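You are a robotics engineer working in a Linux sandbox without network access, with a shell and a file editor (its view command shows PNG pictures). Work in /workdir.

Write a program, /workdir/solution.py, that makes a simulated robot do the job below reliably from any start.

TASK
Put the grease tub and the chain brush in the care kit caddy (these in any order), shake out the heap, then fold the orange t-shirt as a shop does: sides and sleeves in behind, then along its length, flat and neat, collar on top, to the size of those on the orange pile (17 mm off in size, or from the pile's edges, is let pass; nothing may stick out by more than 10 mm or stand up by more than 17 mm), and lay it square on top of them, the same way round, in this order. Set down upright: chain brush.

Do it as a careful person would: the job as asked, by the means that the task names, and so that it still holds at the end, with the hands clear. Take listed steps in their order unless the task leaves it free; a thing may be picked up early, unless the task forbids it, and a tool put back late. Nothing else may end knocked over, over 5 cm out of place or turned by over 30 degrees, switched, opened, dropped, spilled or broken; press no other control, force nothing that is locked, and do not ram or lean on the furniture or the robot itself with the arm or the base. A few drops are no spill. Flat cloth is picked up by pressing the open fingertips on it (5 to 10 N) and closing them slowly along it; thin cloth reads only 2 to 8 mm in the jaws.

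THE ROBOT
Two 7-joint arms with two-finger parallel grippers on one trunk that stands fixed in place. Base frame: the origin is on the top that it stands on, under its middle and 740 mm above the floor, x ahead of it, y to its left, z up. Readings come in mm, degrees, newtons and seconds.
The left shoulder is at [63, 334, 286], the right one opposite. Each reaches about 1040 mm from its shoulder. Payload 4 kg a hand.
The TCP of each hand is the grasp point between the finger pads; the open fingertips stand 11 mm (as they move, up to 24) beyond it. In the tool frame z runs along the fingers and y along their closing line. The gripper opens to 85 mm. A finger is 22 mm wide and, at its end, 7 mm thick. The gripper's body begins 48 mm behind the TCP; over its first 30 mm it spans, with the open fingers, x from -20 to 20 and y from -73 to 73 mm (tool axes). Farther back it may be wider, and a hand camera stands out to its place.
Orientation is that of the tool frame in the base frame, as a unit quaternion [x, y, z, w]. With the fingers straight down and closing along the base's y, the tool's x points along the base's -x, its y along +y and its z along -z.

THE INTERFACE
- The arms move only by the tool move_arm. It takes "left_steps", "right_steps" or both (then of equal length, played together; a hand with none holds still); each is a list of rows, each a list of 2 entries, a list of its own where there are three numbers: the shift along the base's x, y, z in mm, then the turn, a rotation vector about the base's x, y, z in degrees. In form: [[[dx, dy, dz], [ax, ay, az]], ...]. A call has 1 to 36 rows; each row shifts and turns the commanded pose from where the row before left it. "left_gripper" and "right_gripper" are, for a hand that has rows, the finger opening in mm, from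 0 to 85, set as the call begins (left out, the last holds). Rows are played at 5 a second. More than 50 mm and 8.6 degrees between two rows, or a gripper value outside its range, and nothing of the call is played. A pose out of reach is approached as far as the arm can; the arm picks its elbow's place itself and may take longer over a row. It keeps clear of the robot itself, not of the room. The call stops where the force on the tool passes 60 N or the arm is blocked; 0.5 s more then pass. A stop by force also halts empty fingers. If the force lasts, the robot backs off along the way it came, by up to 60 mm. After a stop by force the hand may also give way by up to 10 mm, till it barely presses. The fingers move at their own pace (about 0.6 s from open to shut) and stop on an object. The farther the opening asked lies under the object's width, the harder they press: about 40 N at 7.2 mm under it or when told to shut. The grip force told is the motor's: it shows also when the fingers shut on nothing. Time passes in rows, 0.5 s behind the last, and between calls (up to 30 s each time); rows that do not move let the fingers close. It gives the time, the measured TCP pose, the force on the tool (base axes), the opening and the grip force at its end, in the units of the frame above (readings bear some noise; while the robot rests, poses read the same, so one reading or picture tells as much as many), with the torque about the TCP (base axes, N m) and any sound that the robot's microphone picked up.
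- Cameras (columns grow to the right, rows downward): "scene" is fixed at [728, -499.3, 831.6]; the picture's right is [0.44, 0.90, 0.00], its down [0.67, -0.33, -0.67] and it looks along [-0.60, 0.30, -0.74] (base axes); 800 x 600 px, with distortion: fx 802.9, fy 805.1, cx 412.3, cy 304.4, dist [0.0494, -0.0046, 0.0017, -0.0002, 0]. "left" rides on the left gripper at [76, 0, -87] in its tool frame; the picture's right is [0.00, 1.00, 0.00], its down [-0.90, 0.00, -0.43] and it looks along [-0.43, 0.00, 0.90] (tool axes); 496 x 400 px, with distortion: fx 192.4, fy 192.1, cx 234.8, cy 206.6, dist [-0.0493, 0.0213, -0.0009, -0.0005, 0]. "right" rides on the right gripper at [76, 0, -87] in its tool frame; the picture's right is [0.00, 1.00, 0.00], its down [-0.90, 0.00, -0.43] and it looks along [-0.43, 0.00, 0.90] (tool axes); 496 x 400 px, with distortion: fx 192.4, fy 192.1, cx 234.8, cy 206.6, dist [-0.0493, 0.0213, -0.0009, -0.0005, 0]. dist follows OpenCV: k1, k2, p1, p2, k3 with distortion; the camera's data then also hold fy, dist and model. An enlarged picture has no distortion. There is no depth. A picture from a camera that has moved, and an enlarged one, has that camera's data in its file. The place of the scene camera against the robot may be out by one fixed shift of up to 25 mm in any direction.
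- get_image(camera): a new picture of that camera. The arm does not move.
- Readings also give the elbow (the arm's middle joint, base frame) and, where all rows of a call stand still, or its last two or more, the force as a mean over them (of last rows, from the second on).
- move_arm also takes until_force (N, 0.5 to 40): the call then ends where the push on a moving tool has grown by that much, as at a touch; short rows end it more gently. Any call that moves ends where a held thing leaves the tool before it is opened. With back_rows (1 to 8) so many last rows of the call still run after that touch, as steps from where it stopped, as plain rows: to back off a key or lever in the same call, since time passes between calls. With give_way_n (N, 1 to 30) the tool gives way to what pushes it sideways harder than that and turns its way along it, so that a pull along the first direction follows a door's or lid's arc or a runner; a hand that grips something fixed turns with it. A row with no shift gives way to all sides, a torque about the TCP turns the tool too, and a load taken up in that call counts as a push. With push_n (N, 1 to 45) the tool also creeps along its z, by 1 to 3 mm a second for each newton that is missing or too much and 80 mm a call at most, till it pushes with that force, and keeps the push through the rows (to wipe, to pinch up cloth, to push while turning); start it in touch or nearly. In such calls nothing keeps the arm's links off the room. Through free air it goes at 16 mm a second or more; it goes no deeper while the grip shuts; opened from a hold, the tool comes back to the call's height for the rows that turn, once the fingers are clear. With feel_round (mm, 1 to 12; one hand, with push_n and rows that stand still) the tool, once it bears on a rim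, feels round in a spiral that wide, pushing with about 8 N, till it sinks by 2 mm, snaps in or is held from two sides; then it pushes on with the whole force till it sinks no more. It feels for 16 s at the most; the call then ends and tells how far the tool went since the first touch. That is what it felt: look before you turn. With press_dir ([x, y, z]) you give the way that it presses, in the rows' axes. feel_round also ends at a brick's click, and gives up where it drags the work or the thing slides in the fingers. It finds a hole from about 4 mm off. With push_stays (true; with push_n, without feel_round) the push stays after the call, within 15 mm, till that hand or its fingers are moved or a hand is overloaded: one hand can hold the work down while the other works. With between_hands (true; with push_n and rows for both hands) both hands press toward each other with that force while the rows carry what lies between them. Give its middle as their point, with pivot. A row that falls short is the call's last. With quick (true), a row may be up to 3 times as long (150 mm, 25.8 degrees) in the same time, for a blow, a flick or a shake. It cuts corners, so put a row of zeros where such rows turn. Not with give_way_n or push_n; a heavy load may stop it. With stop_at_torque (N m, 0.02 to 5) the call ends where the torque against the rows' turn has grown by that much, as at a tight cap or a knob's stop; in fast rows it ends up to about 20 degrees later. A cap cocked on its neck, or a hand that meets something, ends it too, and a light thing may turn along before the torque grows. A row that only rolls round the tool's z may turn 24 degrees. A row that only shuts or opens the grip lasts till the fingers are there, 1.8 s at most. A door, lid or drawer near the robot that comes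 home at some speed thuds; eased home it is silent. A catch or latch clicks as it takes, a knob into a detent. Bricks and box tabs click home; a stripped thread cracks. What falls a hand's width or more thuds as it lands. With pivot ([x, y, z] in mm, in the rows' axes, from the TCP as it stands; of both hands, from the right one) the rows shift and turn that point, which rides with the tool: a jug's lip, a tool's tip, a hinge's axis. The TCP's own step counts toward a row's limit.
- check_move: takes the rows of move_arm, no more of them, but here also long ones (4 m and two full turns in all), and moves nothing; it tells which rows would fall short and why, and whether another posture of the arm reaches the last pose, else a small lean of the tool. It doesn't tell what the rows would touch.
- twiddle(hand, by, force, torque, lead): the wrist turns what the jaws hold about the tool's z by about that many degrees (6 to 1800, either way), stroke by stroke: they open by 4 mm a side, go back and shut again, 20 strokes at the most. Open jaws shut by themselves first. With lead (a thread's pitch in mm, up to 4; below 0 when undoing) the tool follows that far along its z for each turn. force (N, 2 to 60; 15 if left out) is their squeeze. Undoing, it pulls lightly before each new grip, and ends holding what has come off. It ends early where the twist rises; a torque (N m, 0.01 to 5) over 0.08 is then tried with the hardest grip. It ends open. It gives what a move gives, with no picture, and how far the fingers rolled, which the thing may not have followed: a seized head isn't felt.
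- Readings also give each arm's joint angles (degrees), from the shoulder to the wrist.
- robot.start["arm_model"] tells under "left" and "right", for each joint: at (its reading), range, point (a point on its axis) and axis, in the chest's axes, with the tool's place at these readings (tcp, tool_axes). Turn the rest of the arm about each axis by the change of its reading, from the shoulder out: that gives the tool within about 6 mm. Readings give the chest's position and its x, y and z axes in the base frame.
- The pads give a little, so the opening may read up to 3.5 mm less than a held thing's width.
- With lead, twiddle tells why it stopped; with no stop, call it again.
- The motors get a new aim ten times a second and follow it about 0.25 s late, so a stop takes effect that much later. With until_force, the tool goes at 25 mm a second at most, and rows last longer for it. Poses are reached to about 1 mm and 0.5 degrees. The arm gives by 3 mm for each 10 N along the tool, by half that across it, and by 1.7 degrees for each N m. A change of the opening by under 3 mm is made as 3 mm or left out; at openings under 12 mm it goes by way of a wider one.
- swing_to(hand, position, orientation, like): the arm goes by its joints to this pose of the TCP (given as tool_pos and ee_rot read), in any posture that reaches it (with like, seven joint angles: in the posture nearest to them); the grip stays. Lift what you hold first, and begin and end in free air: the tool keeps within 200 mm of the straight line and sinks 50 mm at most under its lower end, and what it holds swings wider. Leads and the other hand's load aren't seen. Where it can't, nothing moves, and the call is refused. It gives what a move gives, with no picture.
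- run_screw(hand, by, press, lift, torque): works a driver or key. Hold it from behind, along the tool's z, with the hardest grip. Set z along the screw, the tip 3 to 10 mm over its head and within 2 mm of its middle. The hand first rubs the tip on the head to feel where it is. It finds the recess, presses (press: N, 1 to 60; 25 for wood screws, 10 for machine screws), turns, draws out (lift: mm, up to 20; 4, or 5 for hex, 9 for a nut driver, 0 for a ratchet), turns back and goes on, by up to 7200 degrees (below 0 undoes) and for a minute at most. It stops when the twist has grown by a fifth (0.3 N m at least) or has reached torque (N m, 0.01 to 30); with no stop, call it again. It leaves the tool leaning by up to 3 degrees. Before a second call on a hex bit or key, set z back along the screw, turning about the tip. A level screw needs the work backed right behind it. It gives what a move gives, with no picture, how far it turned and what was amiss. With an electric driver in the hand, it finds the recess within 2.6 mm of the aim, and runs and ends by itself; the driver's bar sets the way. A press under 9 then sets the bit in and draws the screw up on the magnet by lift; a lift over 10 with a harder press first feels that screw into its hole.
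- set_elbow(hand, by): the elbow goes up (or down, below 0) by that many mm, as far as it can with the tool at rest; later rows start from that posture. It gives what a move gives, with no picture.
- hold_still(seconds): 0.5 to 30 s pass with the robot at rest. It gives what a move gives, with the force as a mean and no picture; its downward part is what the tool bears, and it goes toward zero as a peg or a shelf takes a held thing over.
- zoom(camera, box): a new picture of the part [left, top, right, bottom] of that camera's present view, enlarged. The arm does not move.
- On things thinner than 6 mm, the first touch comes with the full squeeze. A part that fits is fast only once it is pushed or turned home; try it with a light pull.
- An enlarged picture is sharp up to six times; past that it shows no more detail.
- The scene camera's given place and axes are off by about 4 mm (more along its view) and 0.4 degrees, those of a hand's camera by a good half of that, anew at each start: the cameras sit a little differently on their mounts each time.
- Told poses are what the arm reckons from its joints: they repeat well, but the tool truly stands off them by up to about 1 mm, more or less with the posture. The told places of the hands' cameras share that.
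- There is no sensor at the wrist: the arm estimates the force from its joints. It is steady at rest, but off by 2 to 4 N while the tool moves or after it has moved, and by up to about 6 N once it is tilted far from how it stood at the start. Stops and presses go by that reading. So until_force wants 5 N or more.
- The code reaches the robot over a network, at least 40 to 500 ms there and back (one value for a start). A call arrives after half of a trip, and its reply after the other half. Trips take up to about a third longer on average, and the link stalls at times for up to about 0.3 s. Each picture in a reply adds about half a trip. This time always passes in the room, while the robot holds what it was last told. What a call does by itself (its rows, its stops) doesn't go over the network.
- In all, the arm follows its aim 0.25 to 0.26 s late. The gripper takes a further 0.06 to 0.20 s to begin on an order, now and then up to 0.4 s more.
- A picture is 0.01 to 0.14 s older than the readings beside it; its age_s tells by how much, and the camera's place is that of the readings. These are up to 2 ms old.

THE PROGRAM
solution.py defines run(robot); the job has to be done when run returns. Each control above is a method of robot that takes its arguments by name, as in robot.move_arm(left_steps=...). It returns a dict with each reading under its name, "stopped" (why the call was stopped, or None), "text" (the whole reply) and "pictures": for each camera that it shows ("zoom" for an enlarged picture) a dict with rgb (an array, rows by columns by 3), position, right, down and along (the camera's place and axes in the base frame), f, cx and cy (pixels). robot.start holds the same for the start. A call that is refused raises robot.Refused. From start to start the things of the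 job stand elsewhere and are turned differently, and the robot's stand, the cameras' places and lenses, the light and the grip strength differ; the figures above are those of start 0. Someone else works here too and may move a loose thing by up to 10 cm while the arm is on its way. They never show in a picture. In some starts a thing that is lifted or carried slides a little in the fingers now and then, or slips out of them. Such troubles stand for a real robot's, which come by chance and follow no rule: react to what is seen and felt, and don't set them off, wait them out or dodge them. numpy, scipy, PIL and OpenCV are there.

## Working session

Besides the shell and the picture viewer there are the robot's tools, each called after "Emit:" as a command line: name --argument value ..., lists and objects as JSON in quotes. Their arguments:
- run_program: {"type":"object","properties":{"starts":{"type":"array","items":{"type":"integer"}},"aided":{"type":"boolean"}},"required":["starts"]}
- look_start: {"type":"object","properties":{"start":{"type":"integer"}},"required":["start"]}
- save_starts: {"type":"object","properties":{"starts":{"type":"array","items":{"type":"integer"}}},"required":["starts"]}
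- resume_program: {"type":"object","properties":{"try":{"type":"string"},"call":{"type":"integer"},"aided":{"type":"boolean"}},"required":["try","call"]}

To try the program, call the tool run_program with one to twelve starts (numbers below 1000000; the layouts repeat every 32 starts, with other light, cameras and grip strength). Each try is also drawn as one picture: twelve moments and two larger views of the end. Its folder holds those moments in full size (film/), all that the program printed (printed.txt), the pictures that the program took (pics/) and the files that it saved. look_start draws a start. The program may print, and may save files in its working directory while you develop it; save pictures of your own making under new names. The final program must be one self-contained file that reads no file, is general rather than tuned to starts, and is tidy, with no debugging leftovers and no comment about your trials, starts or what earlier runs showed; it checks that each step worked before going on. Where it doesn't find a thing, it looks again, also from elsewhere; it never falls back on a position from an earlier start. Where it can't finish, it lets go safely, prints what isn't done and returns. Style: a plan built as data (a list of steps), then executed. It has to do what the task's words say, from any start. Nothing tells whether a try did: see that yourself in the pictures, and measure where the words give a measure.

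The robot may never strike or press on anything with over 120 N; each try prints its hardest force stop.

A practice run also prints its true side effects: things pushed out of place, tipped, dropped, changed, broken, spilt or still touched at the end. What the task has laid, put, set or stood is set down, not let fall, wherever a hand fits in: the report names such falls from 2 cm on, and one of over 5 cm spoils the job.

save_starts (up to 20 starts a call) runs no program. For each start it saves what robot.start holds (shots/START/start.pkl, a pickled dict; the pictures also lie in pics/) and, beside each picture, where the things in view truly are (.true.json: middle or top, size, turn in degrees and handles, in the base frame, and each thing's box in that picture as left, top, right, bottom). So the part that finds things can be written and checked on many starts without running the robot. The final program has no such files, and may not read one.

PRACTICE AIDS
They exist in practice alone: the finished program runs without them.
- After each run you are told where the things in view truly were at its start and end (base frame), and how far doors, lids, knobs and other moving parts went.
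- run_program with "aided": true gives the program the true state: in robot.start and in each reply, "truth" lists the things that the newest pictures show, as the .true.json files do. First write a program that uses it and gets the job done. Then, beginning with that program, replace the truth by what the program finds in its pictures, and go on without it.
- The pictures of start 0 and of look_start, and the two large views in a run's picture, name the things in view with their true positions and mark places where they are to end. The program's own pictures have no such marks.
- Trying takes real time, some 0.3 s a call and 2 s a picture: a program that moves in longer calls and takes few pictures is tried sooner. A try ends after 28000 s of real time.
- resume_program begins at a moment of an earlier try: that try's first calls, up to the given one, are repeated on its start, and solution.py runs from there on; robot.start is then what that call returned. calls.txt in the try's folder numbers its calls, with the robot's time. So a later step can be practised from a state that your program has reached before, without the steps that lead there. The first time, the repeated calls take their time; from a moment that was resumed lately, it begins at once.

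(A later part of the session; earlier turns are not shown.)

```bash
cd /workdir && cat src/c_vision.py src/d_handling.py src/e_shirt.py
```

```text
# ---------------------------------------------------------------------------------------------
# Pictures
# ---------------------------------------------------------------------------------------------
class View:
    """A picture with its camera, in the bench frame."""

    def __init__(self, picture):
        self.rgb = np.ascontiguousarray(picture["rgb"])
        self.eye = BENCH.T @ picture["position"]
        self.axes = np.array([picture["right"], picture["down"], picture["along"]]) @ BENCH
        self.matrix = np.array([[picture["f"], 0, picture["cx"]],
                                [0, picture.get("fy", picture["f"]), picture["cy"]], [0, 0, 1.0]])
        self.dist = np.zeros(5) if picture.get("dist") is None else np.array(picture["dist"], float)

    def project(self, points):
        local = (np.asarray(points, float) - self.eye) @ self.axes.T
        depth = np.maximum(local[..., 2], 1e-3)
        x, y = np.clip(local[..., 0] / depth, -3, 3), np.clip(local[..., 1] / depth, -3, 3)
        k1, k2, p1, p2, k3 = self.dist
        r2 = x * x + y * y
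        gain = 1 + np.minimum(r2, 3) * (k1 + np.minimum(r2, 3) * (k2 + np.minimum(r2, 3) * k3))
        x, y = (x * gain + 2 * p1 * x * y + p2 * (r2 + 2 * x * x),
                y * gain + p1 * (r2 + 2 * y * y) + 2 * p2 * x * y)
        return np.stack([x, y], -1) * np.diag(self.matrix)[:2] + self.matrix[:2, 2]

    def rays(self, pixels):
        flat = cv2.undistortPoints(np.asarray(pixels, float).reshape(-1, 1, 2), self.matrix, self.dist)[:, 0]
        return np.column_stack([flat, np.ones(len(flat))]) @ self.axes

    def on_level(self, pixels, z):
        rays = self.rays(pixels)
        return (self.eye + rays * ((z - self.eye[2]) / np.minimum(rays[:, 2:], -1e-3)))[:, :2]

    def box_round(self, points, border=6):
        pixels = self.project(points)
        size = self.rgb.shape[1::-1]
        return [*np.clip(pixels.min(0) - border, 0, size), *np.clip(pixels.max(0) + border, 0, size)]

    def plan(self, low, high, z, scale=1.0):
        return Plan(self, low, high, z, scale)


class Plan:
    """A picture laid onto the level z, seen from above: columns along u, rows along v."""

    def __init__(self, view, low, high, z, scale):
        self.low, self.scale, self.eye, self.z = np.array(low, float), scale, view.eye, z
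        u, v = np.meshgrid(np.arange(low[0], high[0], scale), np.arange(low[1], high[1], scale))
        pixels = view.project(np.stack([u, v, np.full_like(u, z)], -1)).astype(np.float32)
        self.grid = np.stack([u, v], -1)
        self.rgb = cv2.remap(view.rgb, pixels[..., 0], pixels[..., 1], cv2.INTER_LINEAR)
        self.seen = np.all((pixels > 1) & (pixels < np.array(view.rgb.shape[1::-1]) - 2), -1)

    def place(self, pixels):
        return self.low + np.asarray(pixels, float) * self.scale

    def sample(self, image, points, order=1):
        index = (np.asarray(points) - self.low) / self.scale
        return ndimage.map_coordinates(image, [index[..., 1], index[..., 0]], order=order, mode="nearest")


def disc(radius):
    size = 2 * int(round(radius)) + 1
    return cv2.getStructuringElement(cv2.MORPH_ELLIPSE, (size, size))


def opened(mask, radius):
    return cv2.morphologyEx(mask.astype(np.uint8), cv2.MORPH_OPEN, disc(radius)) > 0


def closed(mask, radius):
    return cv2.morphologyEx(mask.astype(np.uint8), cv2.MORPH_CLOSE, disc(radius)) > 0


def closed_grey(image, radius):
    return cv2.morphologyEx(image, cv2.MORPH_CLOSE, disc(radius))


def grown(mask, radius):
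    return cv2.dilate(mask.astype(np.uint8), disc(radius)) > 0


def blobs(mask, least):
    """The connected parts of a mask with at least so many pixels, the largest first."""
    count, labels, stats, _ = cv2.connectedComponentsWithStats(mask.astype(np.uint8))
    order = 1 + np.argsort(-stats[1:, cv2.CC_STAT_AREA])
    return [labels == k for k in order if stats[k, cv2.CC_STAT_AREA] >= least]


def warm_hue(rgb):
    """Hue from red (0) to yellow (1), saturation and redness of each pixel."""
    r, g, b = cv2.split(cv2.GaussianBlur(rgb, (0, 0), 0.8).astype(np.float32))
    return (g - b) / np.maximum(r - b, 1), (r - b) / np.maximum(r, 1), r


def orange(rgb):
    hue, saturation, red = warm_hue(rgb)
    return (hue < 0.46) & (hue > 0.05) & (saturation > 0.5) & (red > 38)


def cloth_mask(plan):
    """The largest orange patch of a plan, its print included."""
    parts = blobs(opened(orange(plan.rgb) & plan.seen, 1), 400 / plan.scale ** 2)
    if not parts:
        raise Trouble("the shirt is not in view")
    return ndimage.binary_fill_holes(closed(parts[0], 3 / plan.scale))


def cloth_tip(plan, mask, direction, sharp=0.0):
    """The corner that reaches farthest in a direction, and the way it points.
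    sharp favours pointed corners over round folds."""
    mask = opened(mask, 1.5 / plan.scale)
    points = plan.grid[mask]
    score = points @ unit(direction)
    if sharp:
        score += sharp * plan.scale * ndimage.distance_transform_edt(~opened(mask, 22 / plan.scale))[mask]
    tip = points[score > score.max() - 2].mean(0)
    for _ in range(2):
        near = points[norm(points - tip) < 28]
        outward = unit(tip - near.mean(0))
        reach = near @ outward
        tip = near[reach > reach.max() - 1].mean(0)
    return tip, outward


def lowest_hanging(view, xy, top):
    """The height of the lower end of the cloth that hangs from the place xy."""
    rows, columns = np.nonzero(opened(orange(view.rgb), 1))
    if len(rows) < 50:
        raise Trouble("no shirt hangs from the hand")
    rays = view.rays(np.column_stack([columns, rows]))
    reach = (rays[:, :2] @ (xy - view.eye[:2])) / np.sum(rays[:, :2] ** 2, 1)
    points = view.eye + rays * reach[:, None]
    near = (reach > 0) & (norm(points[:, :2] - xy) < 110) & (points[:, 2] < top)
    if near.sum() < 50:
        raise Trouble("no shirt hangs from the hand")
    return np.sort(points[near, 2])[5]


def relief(views, points, levels, window=7):
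    """The height at each of a grid of places: the level at which the views agree best."""
    def grain(view, z):
        pixels = view.project(np.dstack([points, np.full(points.shape[:2], z)])).astype(np.float32)
        grey = np.log(cv2.remap(view.rgb, pixels[..., 0], pixels[..., 1], cv2.INTER_LINEAR).sum(2) + 30.0)
        detail = ndimage.gaussian_filter(grey, 0.8) - ndimage.gaussian_filter(grey, 3.5)
        return detail / np.sqrt(ndimage.gaussian_filter(detail ** 2, window / 2) + 1e-6)

    scores = []
    for z in levels:
        first, *others = [grain(view, z) for view in views]
        scores.append(ndimage.gaussian_filter(first * sum(others), window))
    scores = ndimage.gaussian_filter1d(scores, 1, axis=0)
    return ndimage.median_filter(np.asarray(levels)[np.argmax(scores, 0)], 7)


# ---------------------------------------------------------------------------------------------
# Looking at cloth and taking hold of it
# ---------------------------------------------------------------------------------------------
CAMERA_OUT, CAMERA_UP = 76.0, 111.0


def nearest_yaw(hand, xy, direction, near, turns=(0, 180)):
    """The yaw along a line that lies nearest to another one and within the wrist's range."""
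    outward = heading(np.asarray(xy[:2]) - FOOT[hand])
    return min((in_range(hand, xy, direction + turn) for turn in turns),
               key=lambda yaw: abs(yaw - near) + 1000 * (abs(yaw - outward) > 155))


def viewpoint(centre, height, yaw):
    """The stop at which a hand's camera stands over a place."""
    return [*(np.asarray(centre, float) + (0.08 * height - CAMERA_OUT) * toward(yaw)), height - CAMERA_UP, yaw]


def close_view(arms, camera, low, high, z):
    """An enlarged picture of a part of the bench."""
    corners = [[u, v, z] for u in (low[0], high[0]) for v in (low[1], high[1])]
    return arms.look(camera, arms.look(camera).box_round(corners))


def close_look(arms, camera, low, high, z=2.0):
    return close_view(arms, camera, low, high, z).plan(low, high, z)


def reach_down(arms, spots, opening, level=0.0):
    """Sets open fingertips on the cloth. A spot is [u, v, yaw]."""
    paths = arms.plan({hand: [[u, v, level + 55, yaw], [u, v, level, yaw]] for hand, (u, v, yaw) in spots.items()},
                      opening, level=True)
    for hand, path in paths.items():
        last = moved(path[-1], up=11 * abs(np.sin(np.radians(path[-1][4:] @ toward(path[-1][3])))) - 0.5)
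        paths[hand] = [*path[:-2], moved(last, up=50), moved(last, up=12), last]
    arms.go(paths, grip=opening, step=[STEP] * (len(paths[hand]) - 1) + [7])


def pinch(arms, spots, opening=40, level=0.0):
    """Pinches the cloth and tells whether each hand has it."""
    reach_down(arms, spots, opening, level)
    arms.grip(list(spots), 0)
    return all(holds_cloth(arms, hand) for hand in spots)


def take_edges(arms, spots, inward, opening=32, level=0.0):
    """Pinches the cloth's edge; a hand that has missed it tries again, farther in."""
    for depth in (0, 6, 13):
        missing = {hand: (*(spot[:2] + depth * inward[hand]), spot[2]) for hand, spot in spots.items()}
        if depth:
            missing = {hand: spot for hand, spot in missing.items() if not holds_cloth(arms, hand)}
        if pinch(arms, missing, opening, level):
            return
    raise Trouble("the cloth's edge could not be pinched")


def holds_cloth(arms, hand):
    return 1.0 < arms.gap(hand) < 20


def shake(arms, across, times=2):
    """Both hands flick the hanging cloth to and fro."""
    swings = [(-50, 0), (50, -50)] * times + [(0, 0), (0, 0)]
    arms.go({hand: [moved(arms.aim[hand], out * across, up) for out, up in swings] for hand in HANDS}, step=149, quick=True)


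def span(arms):
    return norm(arms.aim["right"][:3] - arms.aim["left"][:3])


def draw_taut(arms, most):
    """Moves the hands apart until the cloth between them is straight. Tells whether it is."""
    apart = unit(arms.aim["right"][:2] - arms.aim["left"][:2])
    ways = {"left": -apart, "right": apart}
    by = (most - span(arms)) / 2
    taut = arms.go({hand: moved(arms.aim[hand], by * way) for hand, way in ways.items()}, step=4, until_force=7)
    if taut:
        arms.go({hand: moved(arms.aim[hand], -2.5 * way) for hand, way in ways.items()})
    return taut


def pair(centre, angle, width, z, yaws):
    """Stops for both hands, side by side: angle is the direction from the left one to the right one."""
    return {hand: [*(np.asarray(centre) + side * width / 2 * toward(angle)), z, yaw]
            for hand, side, yaw in zip(HANDS, (-1, 1), yaws)}


def in_turn(*pairs):
    return {hand: [stops[hand] for stops in pairs] for hand in HANDS}


# ---------------------------------------------------------------------------------------------
# The shirt's own frame: x across it, y from the hem to the collar, the origin at the collar's top
# ---------------------------------------------------------------------------------------------
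HALF_BODY, BODY_LENGTH, NECK_HALF = 157.0, 440.0, 55.0


class Frame:
    """A place and a direction on the bench."""

    def __init__(self, origin, angle):
        self.origin, self.angle = np.array(origin, float), angle
        self.along = toward(angle)
        self.across = left_of(self.along)

    def place(self, x, y):
        return self.origin + np.multiply.outer(x, self.across) + np.multiply.outer(y, self.along)

    def own(self, points):
        return (np.asarray(points) - self.origin) @ np.column_stack([self.across, self.along])


def depth_map(plan, mask):
    """How far each place lies inside a patch (mm), below zero outside it."""
    inside, outside = ndimage.distance_transform_edt(mask), ndimage.distance_transform_edt(~mask)
    return ndimage.gaussian_filter(np.where(mask, inside - 0.5, 0.5 - outside), 1) * plan.scale


def fit_outline(plan, mask, outline, guess):
    """The frame in which the points of an outline lie best on the patch's edge, and how far off each is."""
    depth = depth_map(plan, mask)

    def misfit(p):
        return plan.sample(depth, Frame(p[:2], p[2]).place(*outline.T))

    p = [*guess.origin, guess.angle]
    for scale in (15, 4):
        p = least_squares(misfit, p, loss="cauchy", f_scale=scale, x_scale=[1, 1, 0.3], diff_step=1e-3).x
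    return Frame(p[:2], p[2]), misfit(p)


def both_sides(*lines):
    half = np.vstack([np.linspace(a, b, int(norm(np.subtract(b, a)) / 10) + 2) for a, b in lines])
    return np.vstack([half, half * [-1, 1]])


SPREAD = both_sides([(HALF_BODY, -395), (HALF_BODY, -215)], [(NECK_HALF + 15, -13), (130, -38)], [(0, -6), (30, -4)])
FOLDED = both_sides([(89, -190), (89, -35)], [(0, -217), (65, -216)], [(66, -13), (82, -22)], [(0, -13), (25, -11)])
```

```bash
cd /workdir && cat src/f_kit.py src/z_dev.py ex9.py
```

```text
# ---------------------------------------------------------------------------------------------
# Finding the care kit
# ---------------------------------------------------------------------------------------------
CADDY_SIZE, CADDY_RIM, TRAY_OFFSET, TRAY_HALF, TRAY_FLOOR = (180.0, 268.0), 22.0, -44.0, 85.0, 4.0
BENCH_EDGE = -250.0


def balanced(plan):
    """The plan's colours as shares of the bench top's grey."""
    rgb = cv2.GaussianBlur(plan.rgb, (0, 0), 0.8).astype(np.float32) + 1
    plain = rgb[plan.seen & (rgb.min(2) > 0.7 * rgb.max(2))]
    level = plain.sum(1)
    low, high = np.percentile(level, [70, 92])
    return rgb / np.median(plain[(level >= low) & (level <= high)], 0)


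def boxes(plan, mask, least):
    """Middle, direction of the long side, width and length of each patch."""
    for part in blobs(mask & plan.seen & (plan.grid[..., 1] > BENCH_EDGE), least):
        centre, (a, b), angle = cv2.minAreaRect(plan.grid[part].astype(np.float32))
        yield Frame(centre, (angle + 90 * (b > a)) % 180), min(a, b), max(a, b), part


def best_box(plan, mask, size, tolerance):
    found = [(np.hypot(width - size[0], length - size[1]), frame)
             for frame, width, length, _ in boxes(plan, mask, 0.4 * size[0] * size[1])]
    misfit, frame = min(found, key=lambda item: item[0], default=(np.inf, None))
    return frame if misfit < tolerance else None


def find_caddy(view, low, high):
    plan = view.plan(low, high, CADDY_RIM)
    colour = balanced(plan)
    neutral = colour.min(2) > 0.7 * colour.max(2)
    for darkest in (0.62, 0.52, 0.72, 0.8, 0.44):
        dark = ndimage.binary_fill_holes(opened(closed((colour.max(2) < darkest) & neutral, 2), 3))
        frame = best_box(plan, opened(dark, 25), CADDY_SIZE, 20)
        if frame:
            return frame
    return None


def find_brush(view, low, high, z=35.0):
    """The brush's wooden back."""
    plan = view.plan(low, high, z)
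    colour = balanced(plan)
    r, g, b = cv2.split(colour)
    hue = (g - b) / np.maximum(r - b, 0.01)
    wood = opened((r - b > 0.22 * r) & (r > 0.35) & (hue > 0.36) & (hue < 0.74), 3)
    for part in blobs(wood, 500):
        wood[part] = r[part] > 0.82 * np.percentile(r[part], 70)
    return best_box(plan, opened(wood, 2), (20, 60), 16)


def find_tub(view, low, high, z=38.0):
    """The tub's lid: a round patch that is brighter than all round it, with red lettering."""
    plan = view.plan(low, high, z)
    colour = balanced(plan)
    white = cv2.GaussianBlur(closed_grey(colour.min(2), 3), (0, 0), 0.8)
    steps = []
    for angle in range(0, 360, 15):
        inner, outer = (ndimage.shift(white, -radius * toward(angle)[::-1], order=1, mode="nearest") for radius in (17, 23.5))
        steps.append(np.clip(inner - outer, -0.1, 0.25))
    roundness = np.mean(steps, 0) - 0.5 * np.std(steps, axis=0)
    lettering = cv2.blur(np.clip(colour[..., 0] - colour[..., 1:].max(2), 0, 0.15), (21, 21))
    score = roundness * (cv2.erode(white, disc(14)) > 0.8) * (lettering > 0.002) * plan.seen
    if score.max() < 0.02:
        return None
    peak = plan.grid.reshape(-1, 2)[np.argmax(score)]
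    return Frame(plan.grid[(score > 0.9 * score.max()) & (norm(plan.grid - peak) < 8)].mean(0), 90)


def find_bottles(view, low, high):
    """Middles and heights of the green and blue bottles and their caps."""
    plan = view.plan(low, high, 20)
    r, g, b = cv2.split(balanced(plan))
    strong = np.maximum(g, b)
    vivid = opened((strong - r > 0.5 * strong) & (strong - r > 0.17) | (strong - r > 0.24), 2)
    for _, width, length, part in boxes(plan, closed(vivid, 3), 80):
        if length < 90:
            tall = width > 25
            seen = view.project([*plan.grid[part].mean(0), plan.z])
            yield view.on_level(seen, 58 if tall else 18)[0], 98 if tall else 20


# ---------------------------------------------------------------------------------------------
# Putting things in the caddy
# ---------------------------------------------------------------------------------------------
KIT_AREA = ((220.0, BENCH_EDGE), (780.0, 200.0))
TUB = {"name": "grease tub", "find": find_tub, "size": (40, 40, 38), "turns": range(0, 360, 15), "spot": (-30, 35)}
BRUSH = {"name": "chain brush", "find": find_brush, "size": (20, 60, 36), "turns": (0, 180), "spot": (25, -30)}


def bottle_rods(centre, height):
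    if height < 50:
        return [upright_rod(centre, height, 9)]
    return [upright_rod(centre, 0.7 * height, 17), upright_rod(centre, height, 6)]


def caddy_rods(caddy):
    corners = caddy.place(np.array([-1, 1, 1, -1, -1]) * (CADDY_SIZE[0] / 2 - 4), np.array([-1, -1, 1, 1, -1]) * (CADDY_SIZE[1] / 2 - 4))
    return [[*a, CADDY_RIM - 5, *b, CADDY_RIM - 5, 5] for a, b in zip(corners, corners[1:])]


def thing_rods(thing, frame):
    width, length, height = thing["size"]
    ends = frame.place(0, np.array([-1, 1]) * (length - width + 1) / 2)
    return [[*ends[0], z, *ends[1], z, width / 2 + 2] for z in (width / 2, height - width / 3)]


def look_over_kit(job):
    """Finds the caddy, the bottles and the things that belong in the caddy."""
    arms = job.arms
    for centre, height, yaw in (((490, -40), 470, 90), ((540, -60), 430, 60), ((450, -20), 500, 110)):
        arms.travel({"right": [moved(arms.aim["right"][:4], up=max(150 - arms.aim["right"][2], 0)), viewpoint(centre, height, yaw)]})
        arms.untwist("right")
        view = close_view(arms, "right", *KIT_AREA, CADDY_RIM)
        caddy = find_caddy(view, *KIT_AREA)
        bottles = list(find_bottles(view, *KIT_AREA))
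        places = {thing["name"]: thing["find"](view, *KIT_AREA) for thing in (TUB, BRUSH)}
        if caddy and all(places.values()):
            job.caddy, job.bottles, job.places = caddy, bottles, places
            return
    raise Trouble("the caddy, the tub or the brush is not in view")


def kit_rods(job, but=None):
    rods = caddy_rods(job.caddy) + [rod for bottle in job.bottles for rod in bottle_rods(*bottle)]
    return np.array(rods + [rod for thing in (TUB, BRUSH) if thing is not but for rod in thing_rods(thing, job.places[thing["name"]])])


def in_tray(job, frame):
    return np.all(np.abs(job.caddy.own(frame.origin) - [0, TRAY_OFFSET]) < TRAY_HALF - 15)


def backed_off(q, by):
    """The pose drawn back along the fingers."""
    back = np.array(q, float)
    back[..., :3] -= by * tool_axes(q)[..., 2]
    return back


def choose_grasp(arms, thing, frame, opening):
    """The clearest way to take a standing thing by its sides."""
    yaws = [in_range("right", frame.origin, frame.angle + turn) for turn in thing["turns"]]
    poses = np.vstack([with_leans([*frame.origin, z, yaw]) for yaw in yaws for z in (12, 18, 24)])
    sideways = np.abs(np.sum(poses[:, 4:] * left_of(toward(poses[:, 3])).T, 1))
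    cost = sum(arms.strain("right", backed_off(poses, by), opening, 0, arms.other_arm("right")) for by in (0, 30)) / 2
    cost += 3 * sideways + 0.8 * poses[:, 2] + 0.04 * np.abs(poses[:, 3] - arms.aim["right"][3])
    return poses[np.argmin(cost)]


def hover_over(job, thing, opening):
    """Brings the open hand over a thing, until a last look shows it still in place. Gives the grasp."""
    arms, frame = job.arms, job.places[thing["name"]]
    for _ in range(4):
        grasp = choose_grasp(arms, thing, frame, opening)
        hover = backed_off(grasp, 80)
        path = arms.plan({"right": [moved(hover[:4], up=70)]}, opening)["right"]
        arms.go({"right": [*path[:-1], backed_off(grasp, 150), hover]}, grip=opening)
        area = frame.origin - 130, frame.origin + 130
        seen = thing["find"](arms.look("right"), *area)
        log("hover", thing["name"], grasp.round(), seen and (seen.origin - frame.origin).round(1)) #DEV
        if seen is None:
            raise Trouble("the %s is no longer where it was seen" % thing["name"])
        shift, turn = seen.origin - frame.origin, wrap(2 * (seen.angle - frame.angle)) / 2
        if norm(shift) < 9 and abs(turn) < 10:
            return moved(grasp, shift)
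        frame = seen
    raise Trouble("the %s does not stay in place" % thing["name"])


def carrying_height(job, thing, start, end):
    """How high a thing has to be lifted to pass over all that stands on its way."""
    way = np.linspace(start, end, 30)
    tops = [rod[5] + rod[6] for rod in kit_rods(job, thing)
            if norm(way[:, None] - np.linspace(rod[:2], rod[3:5], 20)).min() < rod[6] + thing["size"][1] / 2 + 4]
    return max(tops + [CADDY_RIM]) + 12


def stow(job, thing):
    """Stands a thing in the caddy's tray, and looks whether it is there."""
    arms, width = job.arms, thing["size"][0]
    arms.things = kit_rods(job, thing)
    opening = width + 20
    grasp = hover_over(job, thing, opening)
    arms.go({"right": [backed_off(grasp, 35), grasp]}, step=[STEP, 20])
    arms.grip(["right"], width - 7, rows=3)
    if abs(arms.gap("right") - width) > 5:
        raise Trouble("the %s is not in the jaws" % thing["name"])
    spot = job.caddy.place(thing["spot"][0], thing["spot"][1] + TRAY_OFFSET)
    lifted = moved(grasp, up=carrying_height(job, thing, grasp[:2], spot))
    over = moved(lifted, spot - grasp[:2])
    arms.go({"right": [lifted, lifted, over, over]}, step=35)
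    arms.go({"right": moved(grasp, spot - grasp[:2], TRAY_FLOOR - 4)}, step=5, until_force=7)
    arms.grip(["right"], opening)
    arms.go({"right": backed_off(arms.aim["right"], 110)})
    look_over_kit(job)
    if not in_tray(job, job.places[thing["name"]]):
        raise Trouble("the %s is not in the caddy" % thing["name"])


import pickle, time, builtins
def log(*a):
    with open("log.txt", "a") as f: builtins.print(*a, file=f)
DEV = {"n": 0, "t": time.time(), "truth": None}
def dev_shirt(reply):
    for t in reply.get("truth") or []:
        if t["name"] == "orange t-shirt":
            DEV["truth"] = t
            return t
def dev_corners():
    t = DEV["truth"]
    return np.array([BENCH.T @ c for c in t["own_corners"] + [t["neck"]]])
def trace_move(arms, chains, first, reply, before, options):
    for line in reply["text"].split("\n"):
        if not line.startswith(("left_", "right_", "time_s", "chest", "left joints", "right joints", "stopped in row 1 (", "stops so")):
            log("   >", line[:200])
    n = len(next(iter(chains.values()))[first:first + 37])
    full = {h: chains[h][first:first + 37] if h in chains else np.tile(arms.aim[h], (n, 1)) for h in HANDS}
    sw = {h: np.linspace(arms.chain[h].swivel(before[h]), arms.chain[h].swivel(arms.joints(h)), n) for h in HANDS}
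    DEV["calls"] = DEV.get("calls", 0) + 1
    for h in chains:
        c = full[h]
        cl = clearances(h, c, arms.gap(h), sw[h], arms.things, arm_balls(other(h), full[other(h)], arms.gap(other(h)), sw[other(h)])[0])
        tight = {k: (int(v.min()), int(v.argmin())) for k, v in cl.items() if v.min() < 10}
        q = arms.measured(h)
        log("#%d %s %2d r%3.0f t%.1f" % (DEV["calls"], h[0], len(c) - 1, time.time() - DEV["t"], reply["time_s"]), np.round(q).astype(int).tolist(),
              "e%.1f" % norm(q[:3] - arms.aim[h][:3]), "F", np.round(arms.force(h)).astype(int).tolist(), "gap", arms.gap(h),
              options or "", "sw%d q7 %d" % (np.degrees(sw[h][-1]), arms.joints(h)[6]), ("TIGHT %s" % tight) if tight else "")
    DEV["t"] = time.time()
def trace_picture(arms, camera, box, reply):
    DEV["n"] += 1
    DEV["calls"] = DEV.get("calls", 0) + 1
    t = dev_shirt(reply)
    log("#%d pic" % DEV["calls"], DEV["n"], camera, "zoom" if box is not None else "", *([np.round(dev_corners()).astype(int).tolist(), "open", t["lies_open"], "top", t["top_z"]] if t else []))
    p = dict(reply["pictures"][camera if box is None else "zoom"])
    p["rgb"] = cv2.imencode(".png", p["rgb"])[1]
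    pickle.dump({"pic": p, "truth": reply.get("truth"), "aim": arms.aim, "camera": camera}, open("p%03d.pkl" % DEV["n"], "wb"))
    DEV["t"] = time.time()
def dev_draw(name, plan, mask=None, points=(), lines=()):
    im = np.ascontiguousarray(plan.rgb[:, :, ::-1])
    if mask is not None:
        cv2.drawContours(im, cv2.findContours(mask.astype(np.uint8), cv2.RETR_LIST, cv2.CHAIN_APPROX_NONE)[0], -1, (255, 255, 0), 1)
    px = lambda p: np.round((np.asarray(p)[..., :2] - plan.low) / plan.scale).astype(np.int32)
    for l in lines:
        cv2.polylines(im, [px(l)], True, (255, 0, 0), 1)
    for p in points:
        cv2.circle(im, tuple(px(p).tolist()), 4, (0, 255, 0), -1)
    cv2.imwrite("d%03d_%s.jpg" % (DEV["n"], name), im[::-1])

def dev_thing(robot, name, key="centre"):
    for t in robot.start.get("truth") or []:
        if t["name"] == name and key in t:
            return BENCH.T @ t[key]
def dev_variant(robot, n):
    return int(abs(robot.start["left_tool_pos"][0] + robot.start["right_tool_pos"][1]) * 10) % n

def dev_resume(robot, arms=None):
    if "arm_model" not in robot.start:
        robot.start["arm_model"] = DEV_MODEL
DEV_MODEL = {'left': {'at': [46.39, 37.13, 1.99, 43.58, -1.21, 99.3, 134.96], 'range': [[-175.0, 175.0], [-126.0, 126.0], [-175.0, 175.0], [2.0, 145.0], [-175.0, 175.0], [-117.0, 117.0], [-175.0, 175.0]], 'point': [[60.0, 330.0, -128.3], [63.9, 333.7, 0.0], [156.1, 246.2, 167.8], [239.2, 149.7, 335.4], [380.1, -0.3, 369.0], [453.9, -74.3, 386.1], [453.8, -74.5, 218.6]], 'axis': [[0.0, 0.0, -1.0], [0.7241, 0.6897, 0.0], [0.4163, -0.4371, 0.7973], [0.7046, 0.7093, 0.0209], [0.6977, -0.6978, 0.1618], [0.7071, 0.7071, 0.0001], [0.0001, 0.0, -1.0]], 'slides': [False, False, False, False, False, False, False], 'tcp': [453.8, -74.5, 76.6], 'tool_axes':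 [[-1.0, -0.0006, -0.0001], [-0.0006, 1.0, 0.0], [0.0001, 0.0, -1.0]]}, 'right': {'at': [-13.77, 17.53, 31.51, 77.56, -9.08, 87.4, -135.48], 'range': [[-175.0, 175.0], [-126.0, 126.0], [-175.0, 175.0], [2.0, 145.0], [-175.0, 175.0], [-117.0, 117.0], [-175.0, 175.0]], 'point': [[60.0, -330.0, -128.3], [58.7, -335.2, 0.0], [118.7, -356.5, 200.6], [184.7, -367.0, 400.3], [337.6, -508.4, 389.8], [413.2, -582.5, 385.0], [413.3, -582.3, 217.6]], 'axis': [[0.0, 0.0, 1.0], [0.238, 0.9713, 0.0], [-0.2925, 0.0717, -0.9536], [0.6869, 0.7095, -0.1574], [-0.7126, 0.7001, 0.0453], [0.7008, 0.7134, 0.0003], [-0.0002, -0.0002, 1.0]], 'slides': [False, False, False, False, False, False, False], 'tcp': [413.4, -582.3, 75.5], 'tool_axes': [[-1.0, -0.0005, -0.0002], [-0.0005, 1.0, 0.0002], [0.0002, 0.0002, -1.0]]}}


class Job:
    pass


def run(robot):
    job = Job()
    job.arms = arms = Arms(robot)
    arms.travel({"left": [40, 200, 380, -80]}, grip=40)
    look_over_kit(job)
    for thing in (TUB, BRUSH):
        for attempt in range(3):
            try:
                stow(job, thing)
                break
            except Trouble as trouble:
                print("TROUBLE", trouble)
                log("TROUBLE", trouble)
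                arms.grip(["right"], 60)
                arms.go({"right": backed_off(arms.aim["right"], 80)})
                look_over_kit(job)
```

```bash
cd /workdir && cat ex.py exc.py ex6.py ex7.py ex8.py
```

```text
def run(robot):
    arms = Arms(robot)
    bottle = dev_thing(robot, "care kit caddy")
    bottle = 403 if bottle is None else bottle[0] - 145
    variant = dev_variant(robot, 4)
    log("bottle", bottle, "variant", variant)
    arms.things = np.array([upright_rod((bottle, 113), 98, 19), upright_rod((bottle, 50), 88, 16)] + block_rods(np.array([-270 + 0.7 * (bottle - 403), 30]), 85, (189, 229), 64))
    arms.travel({"left": [[200, 300, 356, -90], [-50, 180, 306, -60]], "right": [[520, 20, 356, 0], [330, 100, 376, 90]]}, grip=40)
    arms.untwist("right")
    plan = arms.look("right").plan((-100, 0), (600, 450), 20, 2)
    centre = plan.grid[cloth_mask(plan)].mean(0)
    arms.travel({"right": viewpoint(centre + [-20, 30], 360, 100)})
    top = close_look(arms, "right", centre - 180, centre + 180)
    mask = cloth_mask(top)
    tip, tip_out = cloth_tip(top, mask, toward(113), 3)
    fold, fold_out = cloth_tip(top, mask, toward(heading(tip - top.grid[mask].mean(0)) + 80))
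    dev_draw("heap", top, mask, [tip, fold])
    unfold(arms, centre, tip - 11 * tip_out, tip_out, fold - 15 * fold_out, fold_out)
    plan = close_look(arms, "left", (0, 20), (330, 330))
    mask = cloth_mask(plan)
    tip, out = cloth_tip(plan, mask, (-0.2, -1), 1)
    dev_draw("apex", plan, mask, [tip, tip - 15 * out])
    sleeves(arms, tip - 14 * out, out, variant, bottle)
    plan = close_look(arms, "left", (-30, 200), (450, 450))
    mask = cloth_mask(plan)
    corners = {"left": cloth_tip(plan, mask, (-0.6, 1), 1), "right": cloth_tip(plan, mask, (0.6, 1), 1)}
    dev_draw("hem", plan, mask, [c[0] for c in corners.values()])
    hem(arms, corners, variant, bottle)
    frame = Frame((min(bottle - 40, 440), 135), -17)
    plan, mask = survey(arms, frame)
    frame, _ = fit_outline(plan, mask, SPREAD, frame)
    log("frame", frame.origin.round(), frame.angle)
    for side in (-1, 1):
        fold_side(arms, frame, plan, mask, side)
        plan, mask = survey(arms, frame)


def unfold(arms, c, tip, tip_out, fold, fold_out):
    left_yaw = nearest_yaw("left", fold, heading(fold_out), 0)
    right_yaw = nearest_yaw("right", tip, heading(tip_out), 90)
    arms.travel({"right": [c[0] + 130, 250, 250, 100], "left": [*fold, 150, left_yaw]})
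    pinch(arms, {"left": (*fold, left_yaw)})
    arms.travel({"left": [[*(fold + 10 * fold_out), 12, left_yaw]], "right": [*tip, 100, right_yaw]})
    pinch(arms, {"right": (*tip, right_yaw)}, 34)
    arms.travel({"right": [[*(tip + [10, -10]), 86, right_yaw], [c[0] + 110, 290, 236, 45], [390, 260, 476, 0], [390, 120, 476, 0]],
                 "left": [[*(fold + 10 * fold_out), 76, left_yaw], [max(c[0] - 150, 20), 250, 236, 0], [60, 260, 476, 0], [60, 120, 476, 0]]})
    arms.travel({"left": [[60, 150, 416, 0], [60, 380, 176, 0], [70, 385, 21, 0]], "right": [[390, 150, 416, 0], [390, 380, 176, 0], [380, 380, 116, 0]]}, step=40)
    arms.grip(["left"], 40)
    arms.travel({"left": [[65, 375, 126, 0], viewpoint((140, 150), 330, -60)]})


def sleeves(arms, spot, out, variant, bottle):
    yaw = nearest_yaw("left", spot, heading(out), 60)
    arms.travel({"left": [*spot, 150, yaw]})
    pinch(arms, {"left": (*spot, yaw)})
    arms.travel({"left": [[*spot, 146, yaw], [-30, 290, 406, 0]], "right": [[400, 350, 226, 0], [440, 290, 406, 0]]})
    shake(arms, toward(90))
    ends = ([80, 160, 40, 0], [290, 160, 40, 0]) if variant in (1, 2) else ([-10, 195, 15, 0], [min(bottle, 410), 205, 15, 0])
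    arms.travel({"left": [[-30, 355, 376, 0], [-30, 350, 345, 0], [-30, 290, 300, 0], [-30, 175, 186, 0], ends[0]],
                 "right": [[440, 355, 376, 0], [440, 350, 345, 0], [440, 290, 300, 0], [435, 185, 186, 0], ends[1]]}, step=40)
    arms.grip(HANDS, 40)
    arms.travel({"left": [moved(ends[0], up=120), viewpoint((200, 320), 380, -90)], "right": [moved(ends[1], up=140), [440, 150, 200, 100]]})


def hem(arms, corners, variant, bottle):
    along = unit(corners["right"][0] - corners["left"][0])
    spots = {hand: (*(corners[hand][0] + side * 12 * along - 1 * left_of(along)), heading(along) + yaw)
             for hand, side, yaw in (("left", 1, 0), ("right", -1, 180))}
    arms.travel({hand: [u, v, 130, yaw] for hand, (u, v, yaw) in spots.items()})
    arms.untwist("right")
    pinch(arms, spots, 32)
    width = 292
    mid = min(190, bottle - 215)
    yaws = np.array([0, 180])
    arms.travel(in_turn(pair((mid, 340), 0, 285, 150, yaws), pair((mid, 300), 0, width, 480, yaws)))
    shake(arms, toward(90))
    if variant:
        low = 300 if variant == 1 else 350
        arms.travel(in_turn(pair((mid, 140), 0, width, 470, yaws), pair((mid, 150), 0, width, 410, yaws), pair((mid, 250), 0, width, low, yaws),
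                            pair((mid, 360), 0, width, low + 10, yaws), pair((mid, 340), 0, width, 420, yaws), pair((mid, 280), 0, width, 480, yaws)), step=35)
    arms.look("scene")
    axis = -17
    a = toward(axis)
    end = np.array([np.interp(bottle, [353, 403, 503], [-42, -15, 60]), 243])
    turn = axis - 90
    s0 = 410
    arms.travel(in_turn(*[pair(c, t, width, 480, yaws + t) for c, t in
                          (((200, 230), -20), ((200, 230), -40), ((200, 220), -60), ((215, 210), -80), ((250, 190), -95))],
                        pair(end + (s0 - 60) * a, turn, width, 470, yaws + turn)))
    arms.travel(in_turn(pair(end + s0 * a, turn, width, 450, yaws + turn), pair(end + s0 * a, turn, width, 425, yaws + turn)), step=15)
    arms.look("scene")
    bow = left_of(a)
    arms.travel(in_turn(pair(end + (s0 - 110) * a, turn, width, 360, yaws + turn),
                        pair(end + 140 * a + 15 * bow, turn, width, 225, yaws + turn),
                        pair(end + 30 * a + 10 * bow, turn, width, 80, yaws + turn),
                        pair(end - 12 * a, turn, width, 6, yaws + turn)), step=45)
    arms.grip(HANDS, 40)


def survey(arms, frame, y=-220, height=520):
    centre = frame.place(0, y)
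    arms.travel({"left": [moved(arms.aim["left"][:4], up=110), moved(arms.aim["left"][:4], (30, 0), up=200), viewpoint(centre, height, -90)],
                 "right": [moved(arms.aim["right"][:4], up=110), moved(arms.aim["right"][:4], (30, 0), up=200), [430, -40, 260, 20]]}, grip=40)
    arms.untwist("left")
    arms.untwist("right")
    plan = close_look(arms, "left", (-170, -100), (500, 450), 6)
    return plan, cloth_mask(plan)


def turn_over(arms, targets, level, rise=0.85):
    starts = {hand: arms.aim[hand][:4].copy() for hand in targets}
    stops = {}
    for hand, (u, v, yaw) in targets.items():
        a, b = starts[hand], np.array([u, v, level, yaw])
        radius = norm(b[:2] - a[:2]) / 2
        stops[hand] = [moved(a + (b - a) * (1 - np.cos(t)) / 2, up=rise * radius * np.sin(t)) for t in np.linspace(0, np.pi, 7)[1:]]
    arms.travel(stops, step=30)


def fold_side(arms, frame, plan, mask, side):
    own = frame.own(plan.grid[opened(mask, 3)]) * [side, 1]
    hem = np.percentile(own[(own[:, 0] > 120) & (own[:, 0] < 145), 1], 0.3)
    edge = own[abs(own[:, 1] - hem - 22) < 10, 0].max()
    upper = own[(own[:, 1] > -175)]
    score = upper @ [1, 0.15]
    tip = upper[score > score.max() - 3].mean(0)
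    grips = {"left": (edge - 7, hem + 18), "right": (tip[0] - 7, tip[1])}
    log("grips", side, np.round(list(grips.values())).tolist())
    spots = {hand: (*frame.place(side * x, y), frame.angle) for hand, (x, y) in grips.items()}
    arms.travel({hand: [u, v, 150, yaw] for hand, (u, v, yaw) in spots.items()})
    pinch(arms, spots, 34)
    if tip[0] > 200 and tip[1] > -160:
        grips["right"] = (222, -146)
        arms.travel({"right": [*frame.place(side * 222, -146), 15, frame.angle]}, step=15)
    turn_over(arms, {hand: (*frame.place(side * (2 * 97 - x), y), frame.angle) for hand, (x, y) in grips.items()}, 10)
    arms.grip(HANDS, 30)


def survey(arms, frame, y=-220, height=520, shift=(0, -40)):
    centre = frame.place(0, y) + shift
    arms.travel({"left": [moved(arms.aim["left"][:4], up=100), viewpoint(centre, height, -90)],
                 "right": [moved(arms.aim["right"][:4], up=130), [450, -40, 260, 20]]})
    arms.untwist("left", 30)
    arms.untwist("right", 30)
    plan = close_look(arms, "left", (-170, -130), (500, 450), 6)
    return plan, cloth_mask(plan)


def begin(robot, bottle=403, pile=((-271, 22), 90)):
    dev_resume(robot)
    arms = Arms(robot)
    arms.things = np.array([upright_rod((bottle, 113), 98, 19), upright_rod((bottle, 50), 88, 16)] + block_rods(np.array(pile[0]), pile[1], (189, 229), 64))
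    return arms


ARCH = np.array([[0.12, 0.45], [0.3, 0.85], [0.5, 1.0], [0.7, 0.8], [0.88, 0.3], [1.0, 0.0]])


def turn_over(arms, targets, levels, heights):
    stops = {}
    for hand, (u, v, yaw) in targets.items():
        a, b = arms.aim[hand][:4], np.array([u, v, levels[hand], yaw])
        stops[hand] = [moved(a + (b - a) * share, up=heights[hand] * rise) for share, rise in ARCH]
    arms.travel(stops, step=30)


def stereo(arms, centre, z, yaw, hand="left"):
    views = []
    for side in (0, -1, 1):
        arms.travel({hand: viewpoint(centre + side * 70 * left_of(toward(yaw)), z + 330, yaw)})
        corners = [[*(centre + [a, b]), z] for a in (-140, 140) for b in (-140, 140)]
        views.append(arms.look(hand, arms.look(hand).box_round(corners)))
    return views


def scene_look(arms, frame, y=(-450, 10)):
    arms.look("scene", arms.look("scene").box_round([[*frame.place(a, b), z] for a in (-130, 130) for b in y for z in (0, 50)]))


def fold_side(arms, frame, plan, mask, side, line=97):
    own = frame.own(plan.grid[opened(mask, 3)]) * [side, 1]
    hem = np.percentile(own[(own[:, 0] > 120) & (own[:, 0] < 145), 1], 0.3)
    edge = own[abs(own[:, 1] - hem - 22) < 10, 0].max()
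    upper = own[(own[:, 1] > -175)]
    score = upper @ [1, 0.15]
    tip = upper[score > score.max() - 3].mean(0)
    grips = {"left": (edge - 6, hem + 18), "right": (tip[0] - 7, tip[1] - 4)}
    log("grips", side, np.round(list(grips.values())).tolist())
    spots = {hand: (*frame.place(side * x, y), frame.angle) for hand, (x, y) in grips.items()}
    arms.travel({hand: [u, v, 130, yaw] for hand, (u, v, yaw) in spots.items()})
    take_edges(arms, spots, {hand: -side * frame.across for hand in HANDS})
    grips["right"] = (232, -112)
    grips["left"] = (158, grips["left"][1])
    turn_over(arms, {hand: (*frame.place(side * (2 * line - x), y), frame.angle) for hand, (x, y) in grips.items()},
              {"left": 9, "right": 12}, {"left": 45, "right": 95})
    arms.grip(HANDS, 30)


def fold_length(arms, frame, plan, mask):
    own = frame.own(plan.grid[opened(mask, 3)])
    low = own[own[:, 1] < -380]
    sides = np.percentile(low[:, 0], [99.5, 0.5])
    grips = {}
    for hand, x in zip(HANDS, sides + [-24, 24]):
        grips[hand] = (x, own[abs(own[:, 0] - x) < 10, 1].min() + 4)
    log("grips", np.round(list(grips.values())).tolist(), sides)
    yaws = {"left": frame.angle + 90, "right": frame.angle + 270}
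    spots = {hand: (*frame.place(x, y), yaws[hand]) for hand, (x, y) in grips.items()}
    arms.travel({"left": [[60, 330, 250, -20], [*spots["left"][:2], 100, yaws["left"]]],
                 "right": [[250, 80, 250, 130], [*spots["right"][:2], 100, yaws["right"]]]})
    take_edges(arms, spots, {hand: frame.along for hand in HANDS}, 36)
    centre = sides.mean()
    turn_over(arms, {hand: (*frame.place(x - centre, -2 * 238 - y), yaws[hand]) for hand, (x, y) in grips.items()},
              {"left": 18, "right": 18}, {"left": 140, "right": 140})
    arms.grip(HANDS, 30)
    arms.travel({"left": [moved(arms.aim["left"][:4], up=90), [*frame.place(100, -200), 250, 0]],
                 "right": [moved(arms.aim["right"][:4], up=130), [380, 0, 260, 120]]})


def run(robot):
    arms = begin(robot)
    frame = Frame((377, 132), -16.6)
    plan = close_look(arms, "left", (-170, -130), (500, 450), 6)
    mask = cloth_mask(plan)
    fold_side(arms, frame, plan, mask, 1)
    plan, mask = survey(arms, frame, shift=(0, 0))
    scene_look(arms, frame)
    fold_length(arms, frame, plan, mask)
    plan, mask = survey(arms, frame, -120, 400, shift=(0, 0))
    scene_look(arms, frame, (-260, 10))


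def run(robot):
    arms = begin(robot)
    frame = Frame((377, 132), -16.6)
    pile = Frame(np.array([-271, 22]) + 106 * toward(76), 76)
    plan = close_look(arms, "left", (-170, -130), (500, 450), 15)
    mask = cloth_mask(plan)
    own = frame.own(plan.grid[opened(mask, 3)])
    middle = own[:, 0].mean()
    edge = np.percentile(own[abs(own[:, 0] - middle) < 15, 1], 0.3)
    log("middle", middle, edge, np.percentile(own[own[:, 1] < -180, 0], [0.5, 99.5]))
    spot = frame.place(middle, edge + 15)
    yaw = frame.angle - 90
    arms.things = arms.things[:2]
    arms.travel({"left": [*spot, 120, yaw], "right": [470, 60, 200, -20]})
    log(pinch(arms, {"left": (*spot, yaw)}, 50, 1))
    arms.travel({"left": [[*frame.place(middle, y), z, yaw] for y, z in ((-190, 70), (-130, 170), (-100, 250), (-130, 300))]}, step=30)
    def shots():
        q = arms.aim["left"]
        arms.look("scene", arms.look("scene").box_round([[q[0] + a, q[1] + b, z] for a in (-110, 110) for b in (-110, 110) for z in (50, q[2])]))
        arms.look("left")
    shots()
    end_yaw = pile.angle - 270
    arms.travel({"left": [[100, 220, 320, -115], [-50, 170, 320, -140], [-170, 110, 320, -170], [*pile.place(0, 5), 310, end_yaw]]}, step=30)
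    arms.grip(["left"], 0, rows=4)
    shots()
    path = [(5, 275), (-5, 258), (-55, 225), (-115, 180), (-165, 130), (-197, 90), (-207, 68)]
    arms.travel({"left": [[*pile.place(0, y), z, end_yaw] for y, z in path[:3]]}, step=15)
    shots()
    arms.travel({"left": [[*pile.place(0, y), z, end_yaw] for y, z in path[3:]]}, step=20)
    shots()
    arms.grip(["left"], 50)
    centre = pile.place(0, -110)
    arms.travel({"left": [moved(arms.aim["left"][:4], up=80), viewpoint(centre, 450, -120)]})
    close_look(arms, "left", centre - 170, centre + 170, 75)
    scene = arms.look("scene")
    arms.look("scene", scene.box_round([[*(centre + [a, b]), z] for a in (-130, 130) for b in (-130, 130) for z in (0, 100)]))


def run(robot):
    arms = begin(robot)
    arms.things = arms.things[:2]
    pile = Frame(np.array([-271, 22]) + 106 * toward(76), 76)
    centre = pile.place(0, -115)
    arms.travel({"left": viewpoint(centre + [0, -30], 410, -120)})
    arms.untwist("left")
    stereo(arms, centre, 80, -120)
    for x, y in ((0, -215), (0, -160), (0, -100), (0, -40)):
        yaw = pile.angle - 180
        arms.travel({"left": [*pile.place(x, y), 125, yaw]}, grip=80)
        arms.go({"left": [moved(arms.aim["left"], up=-57)]}, step=20)
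        arms.travel({"left": [*pile.place(x, y), 125, yaw]})
    stereo(arms, centre, 80, -120)
```

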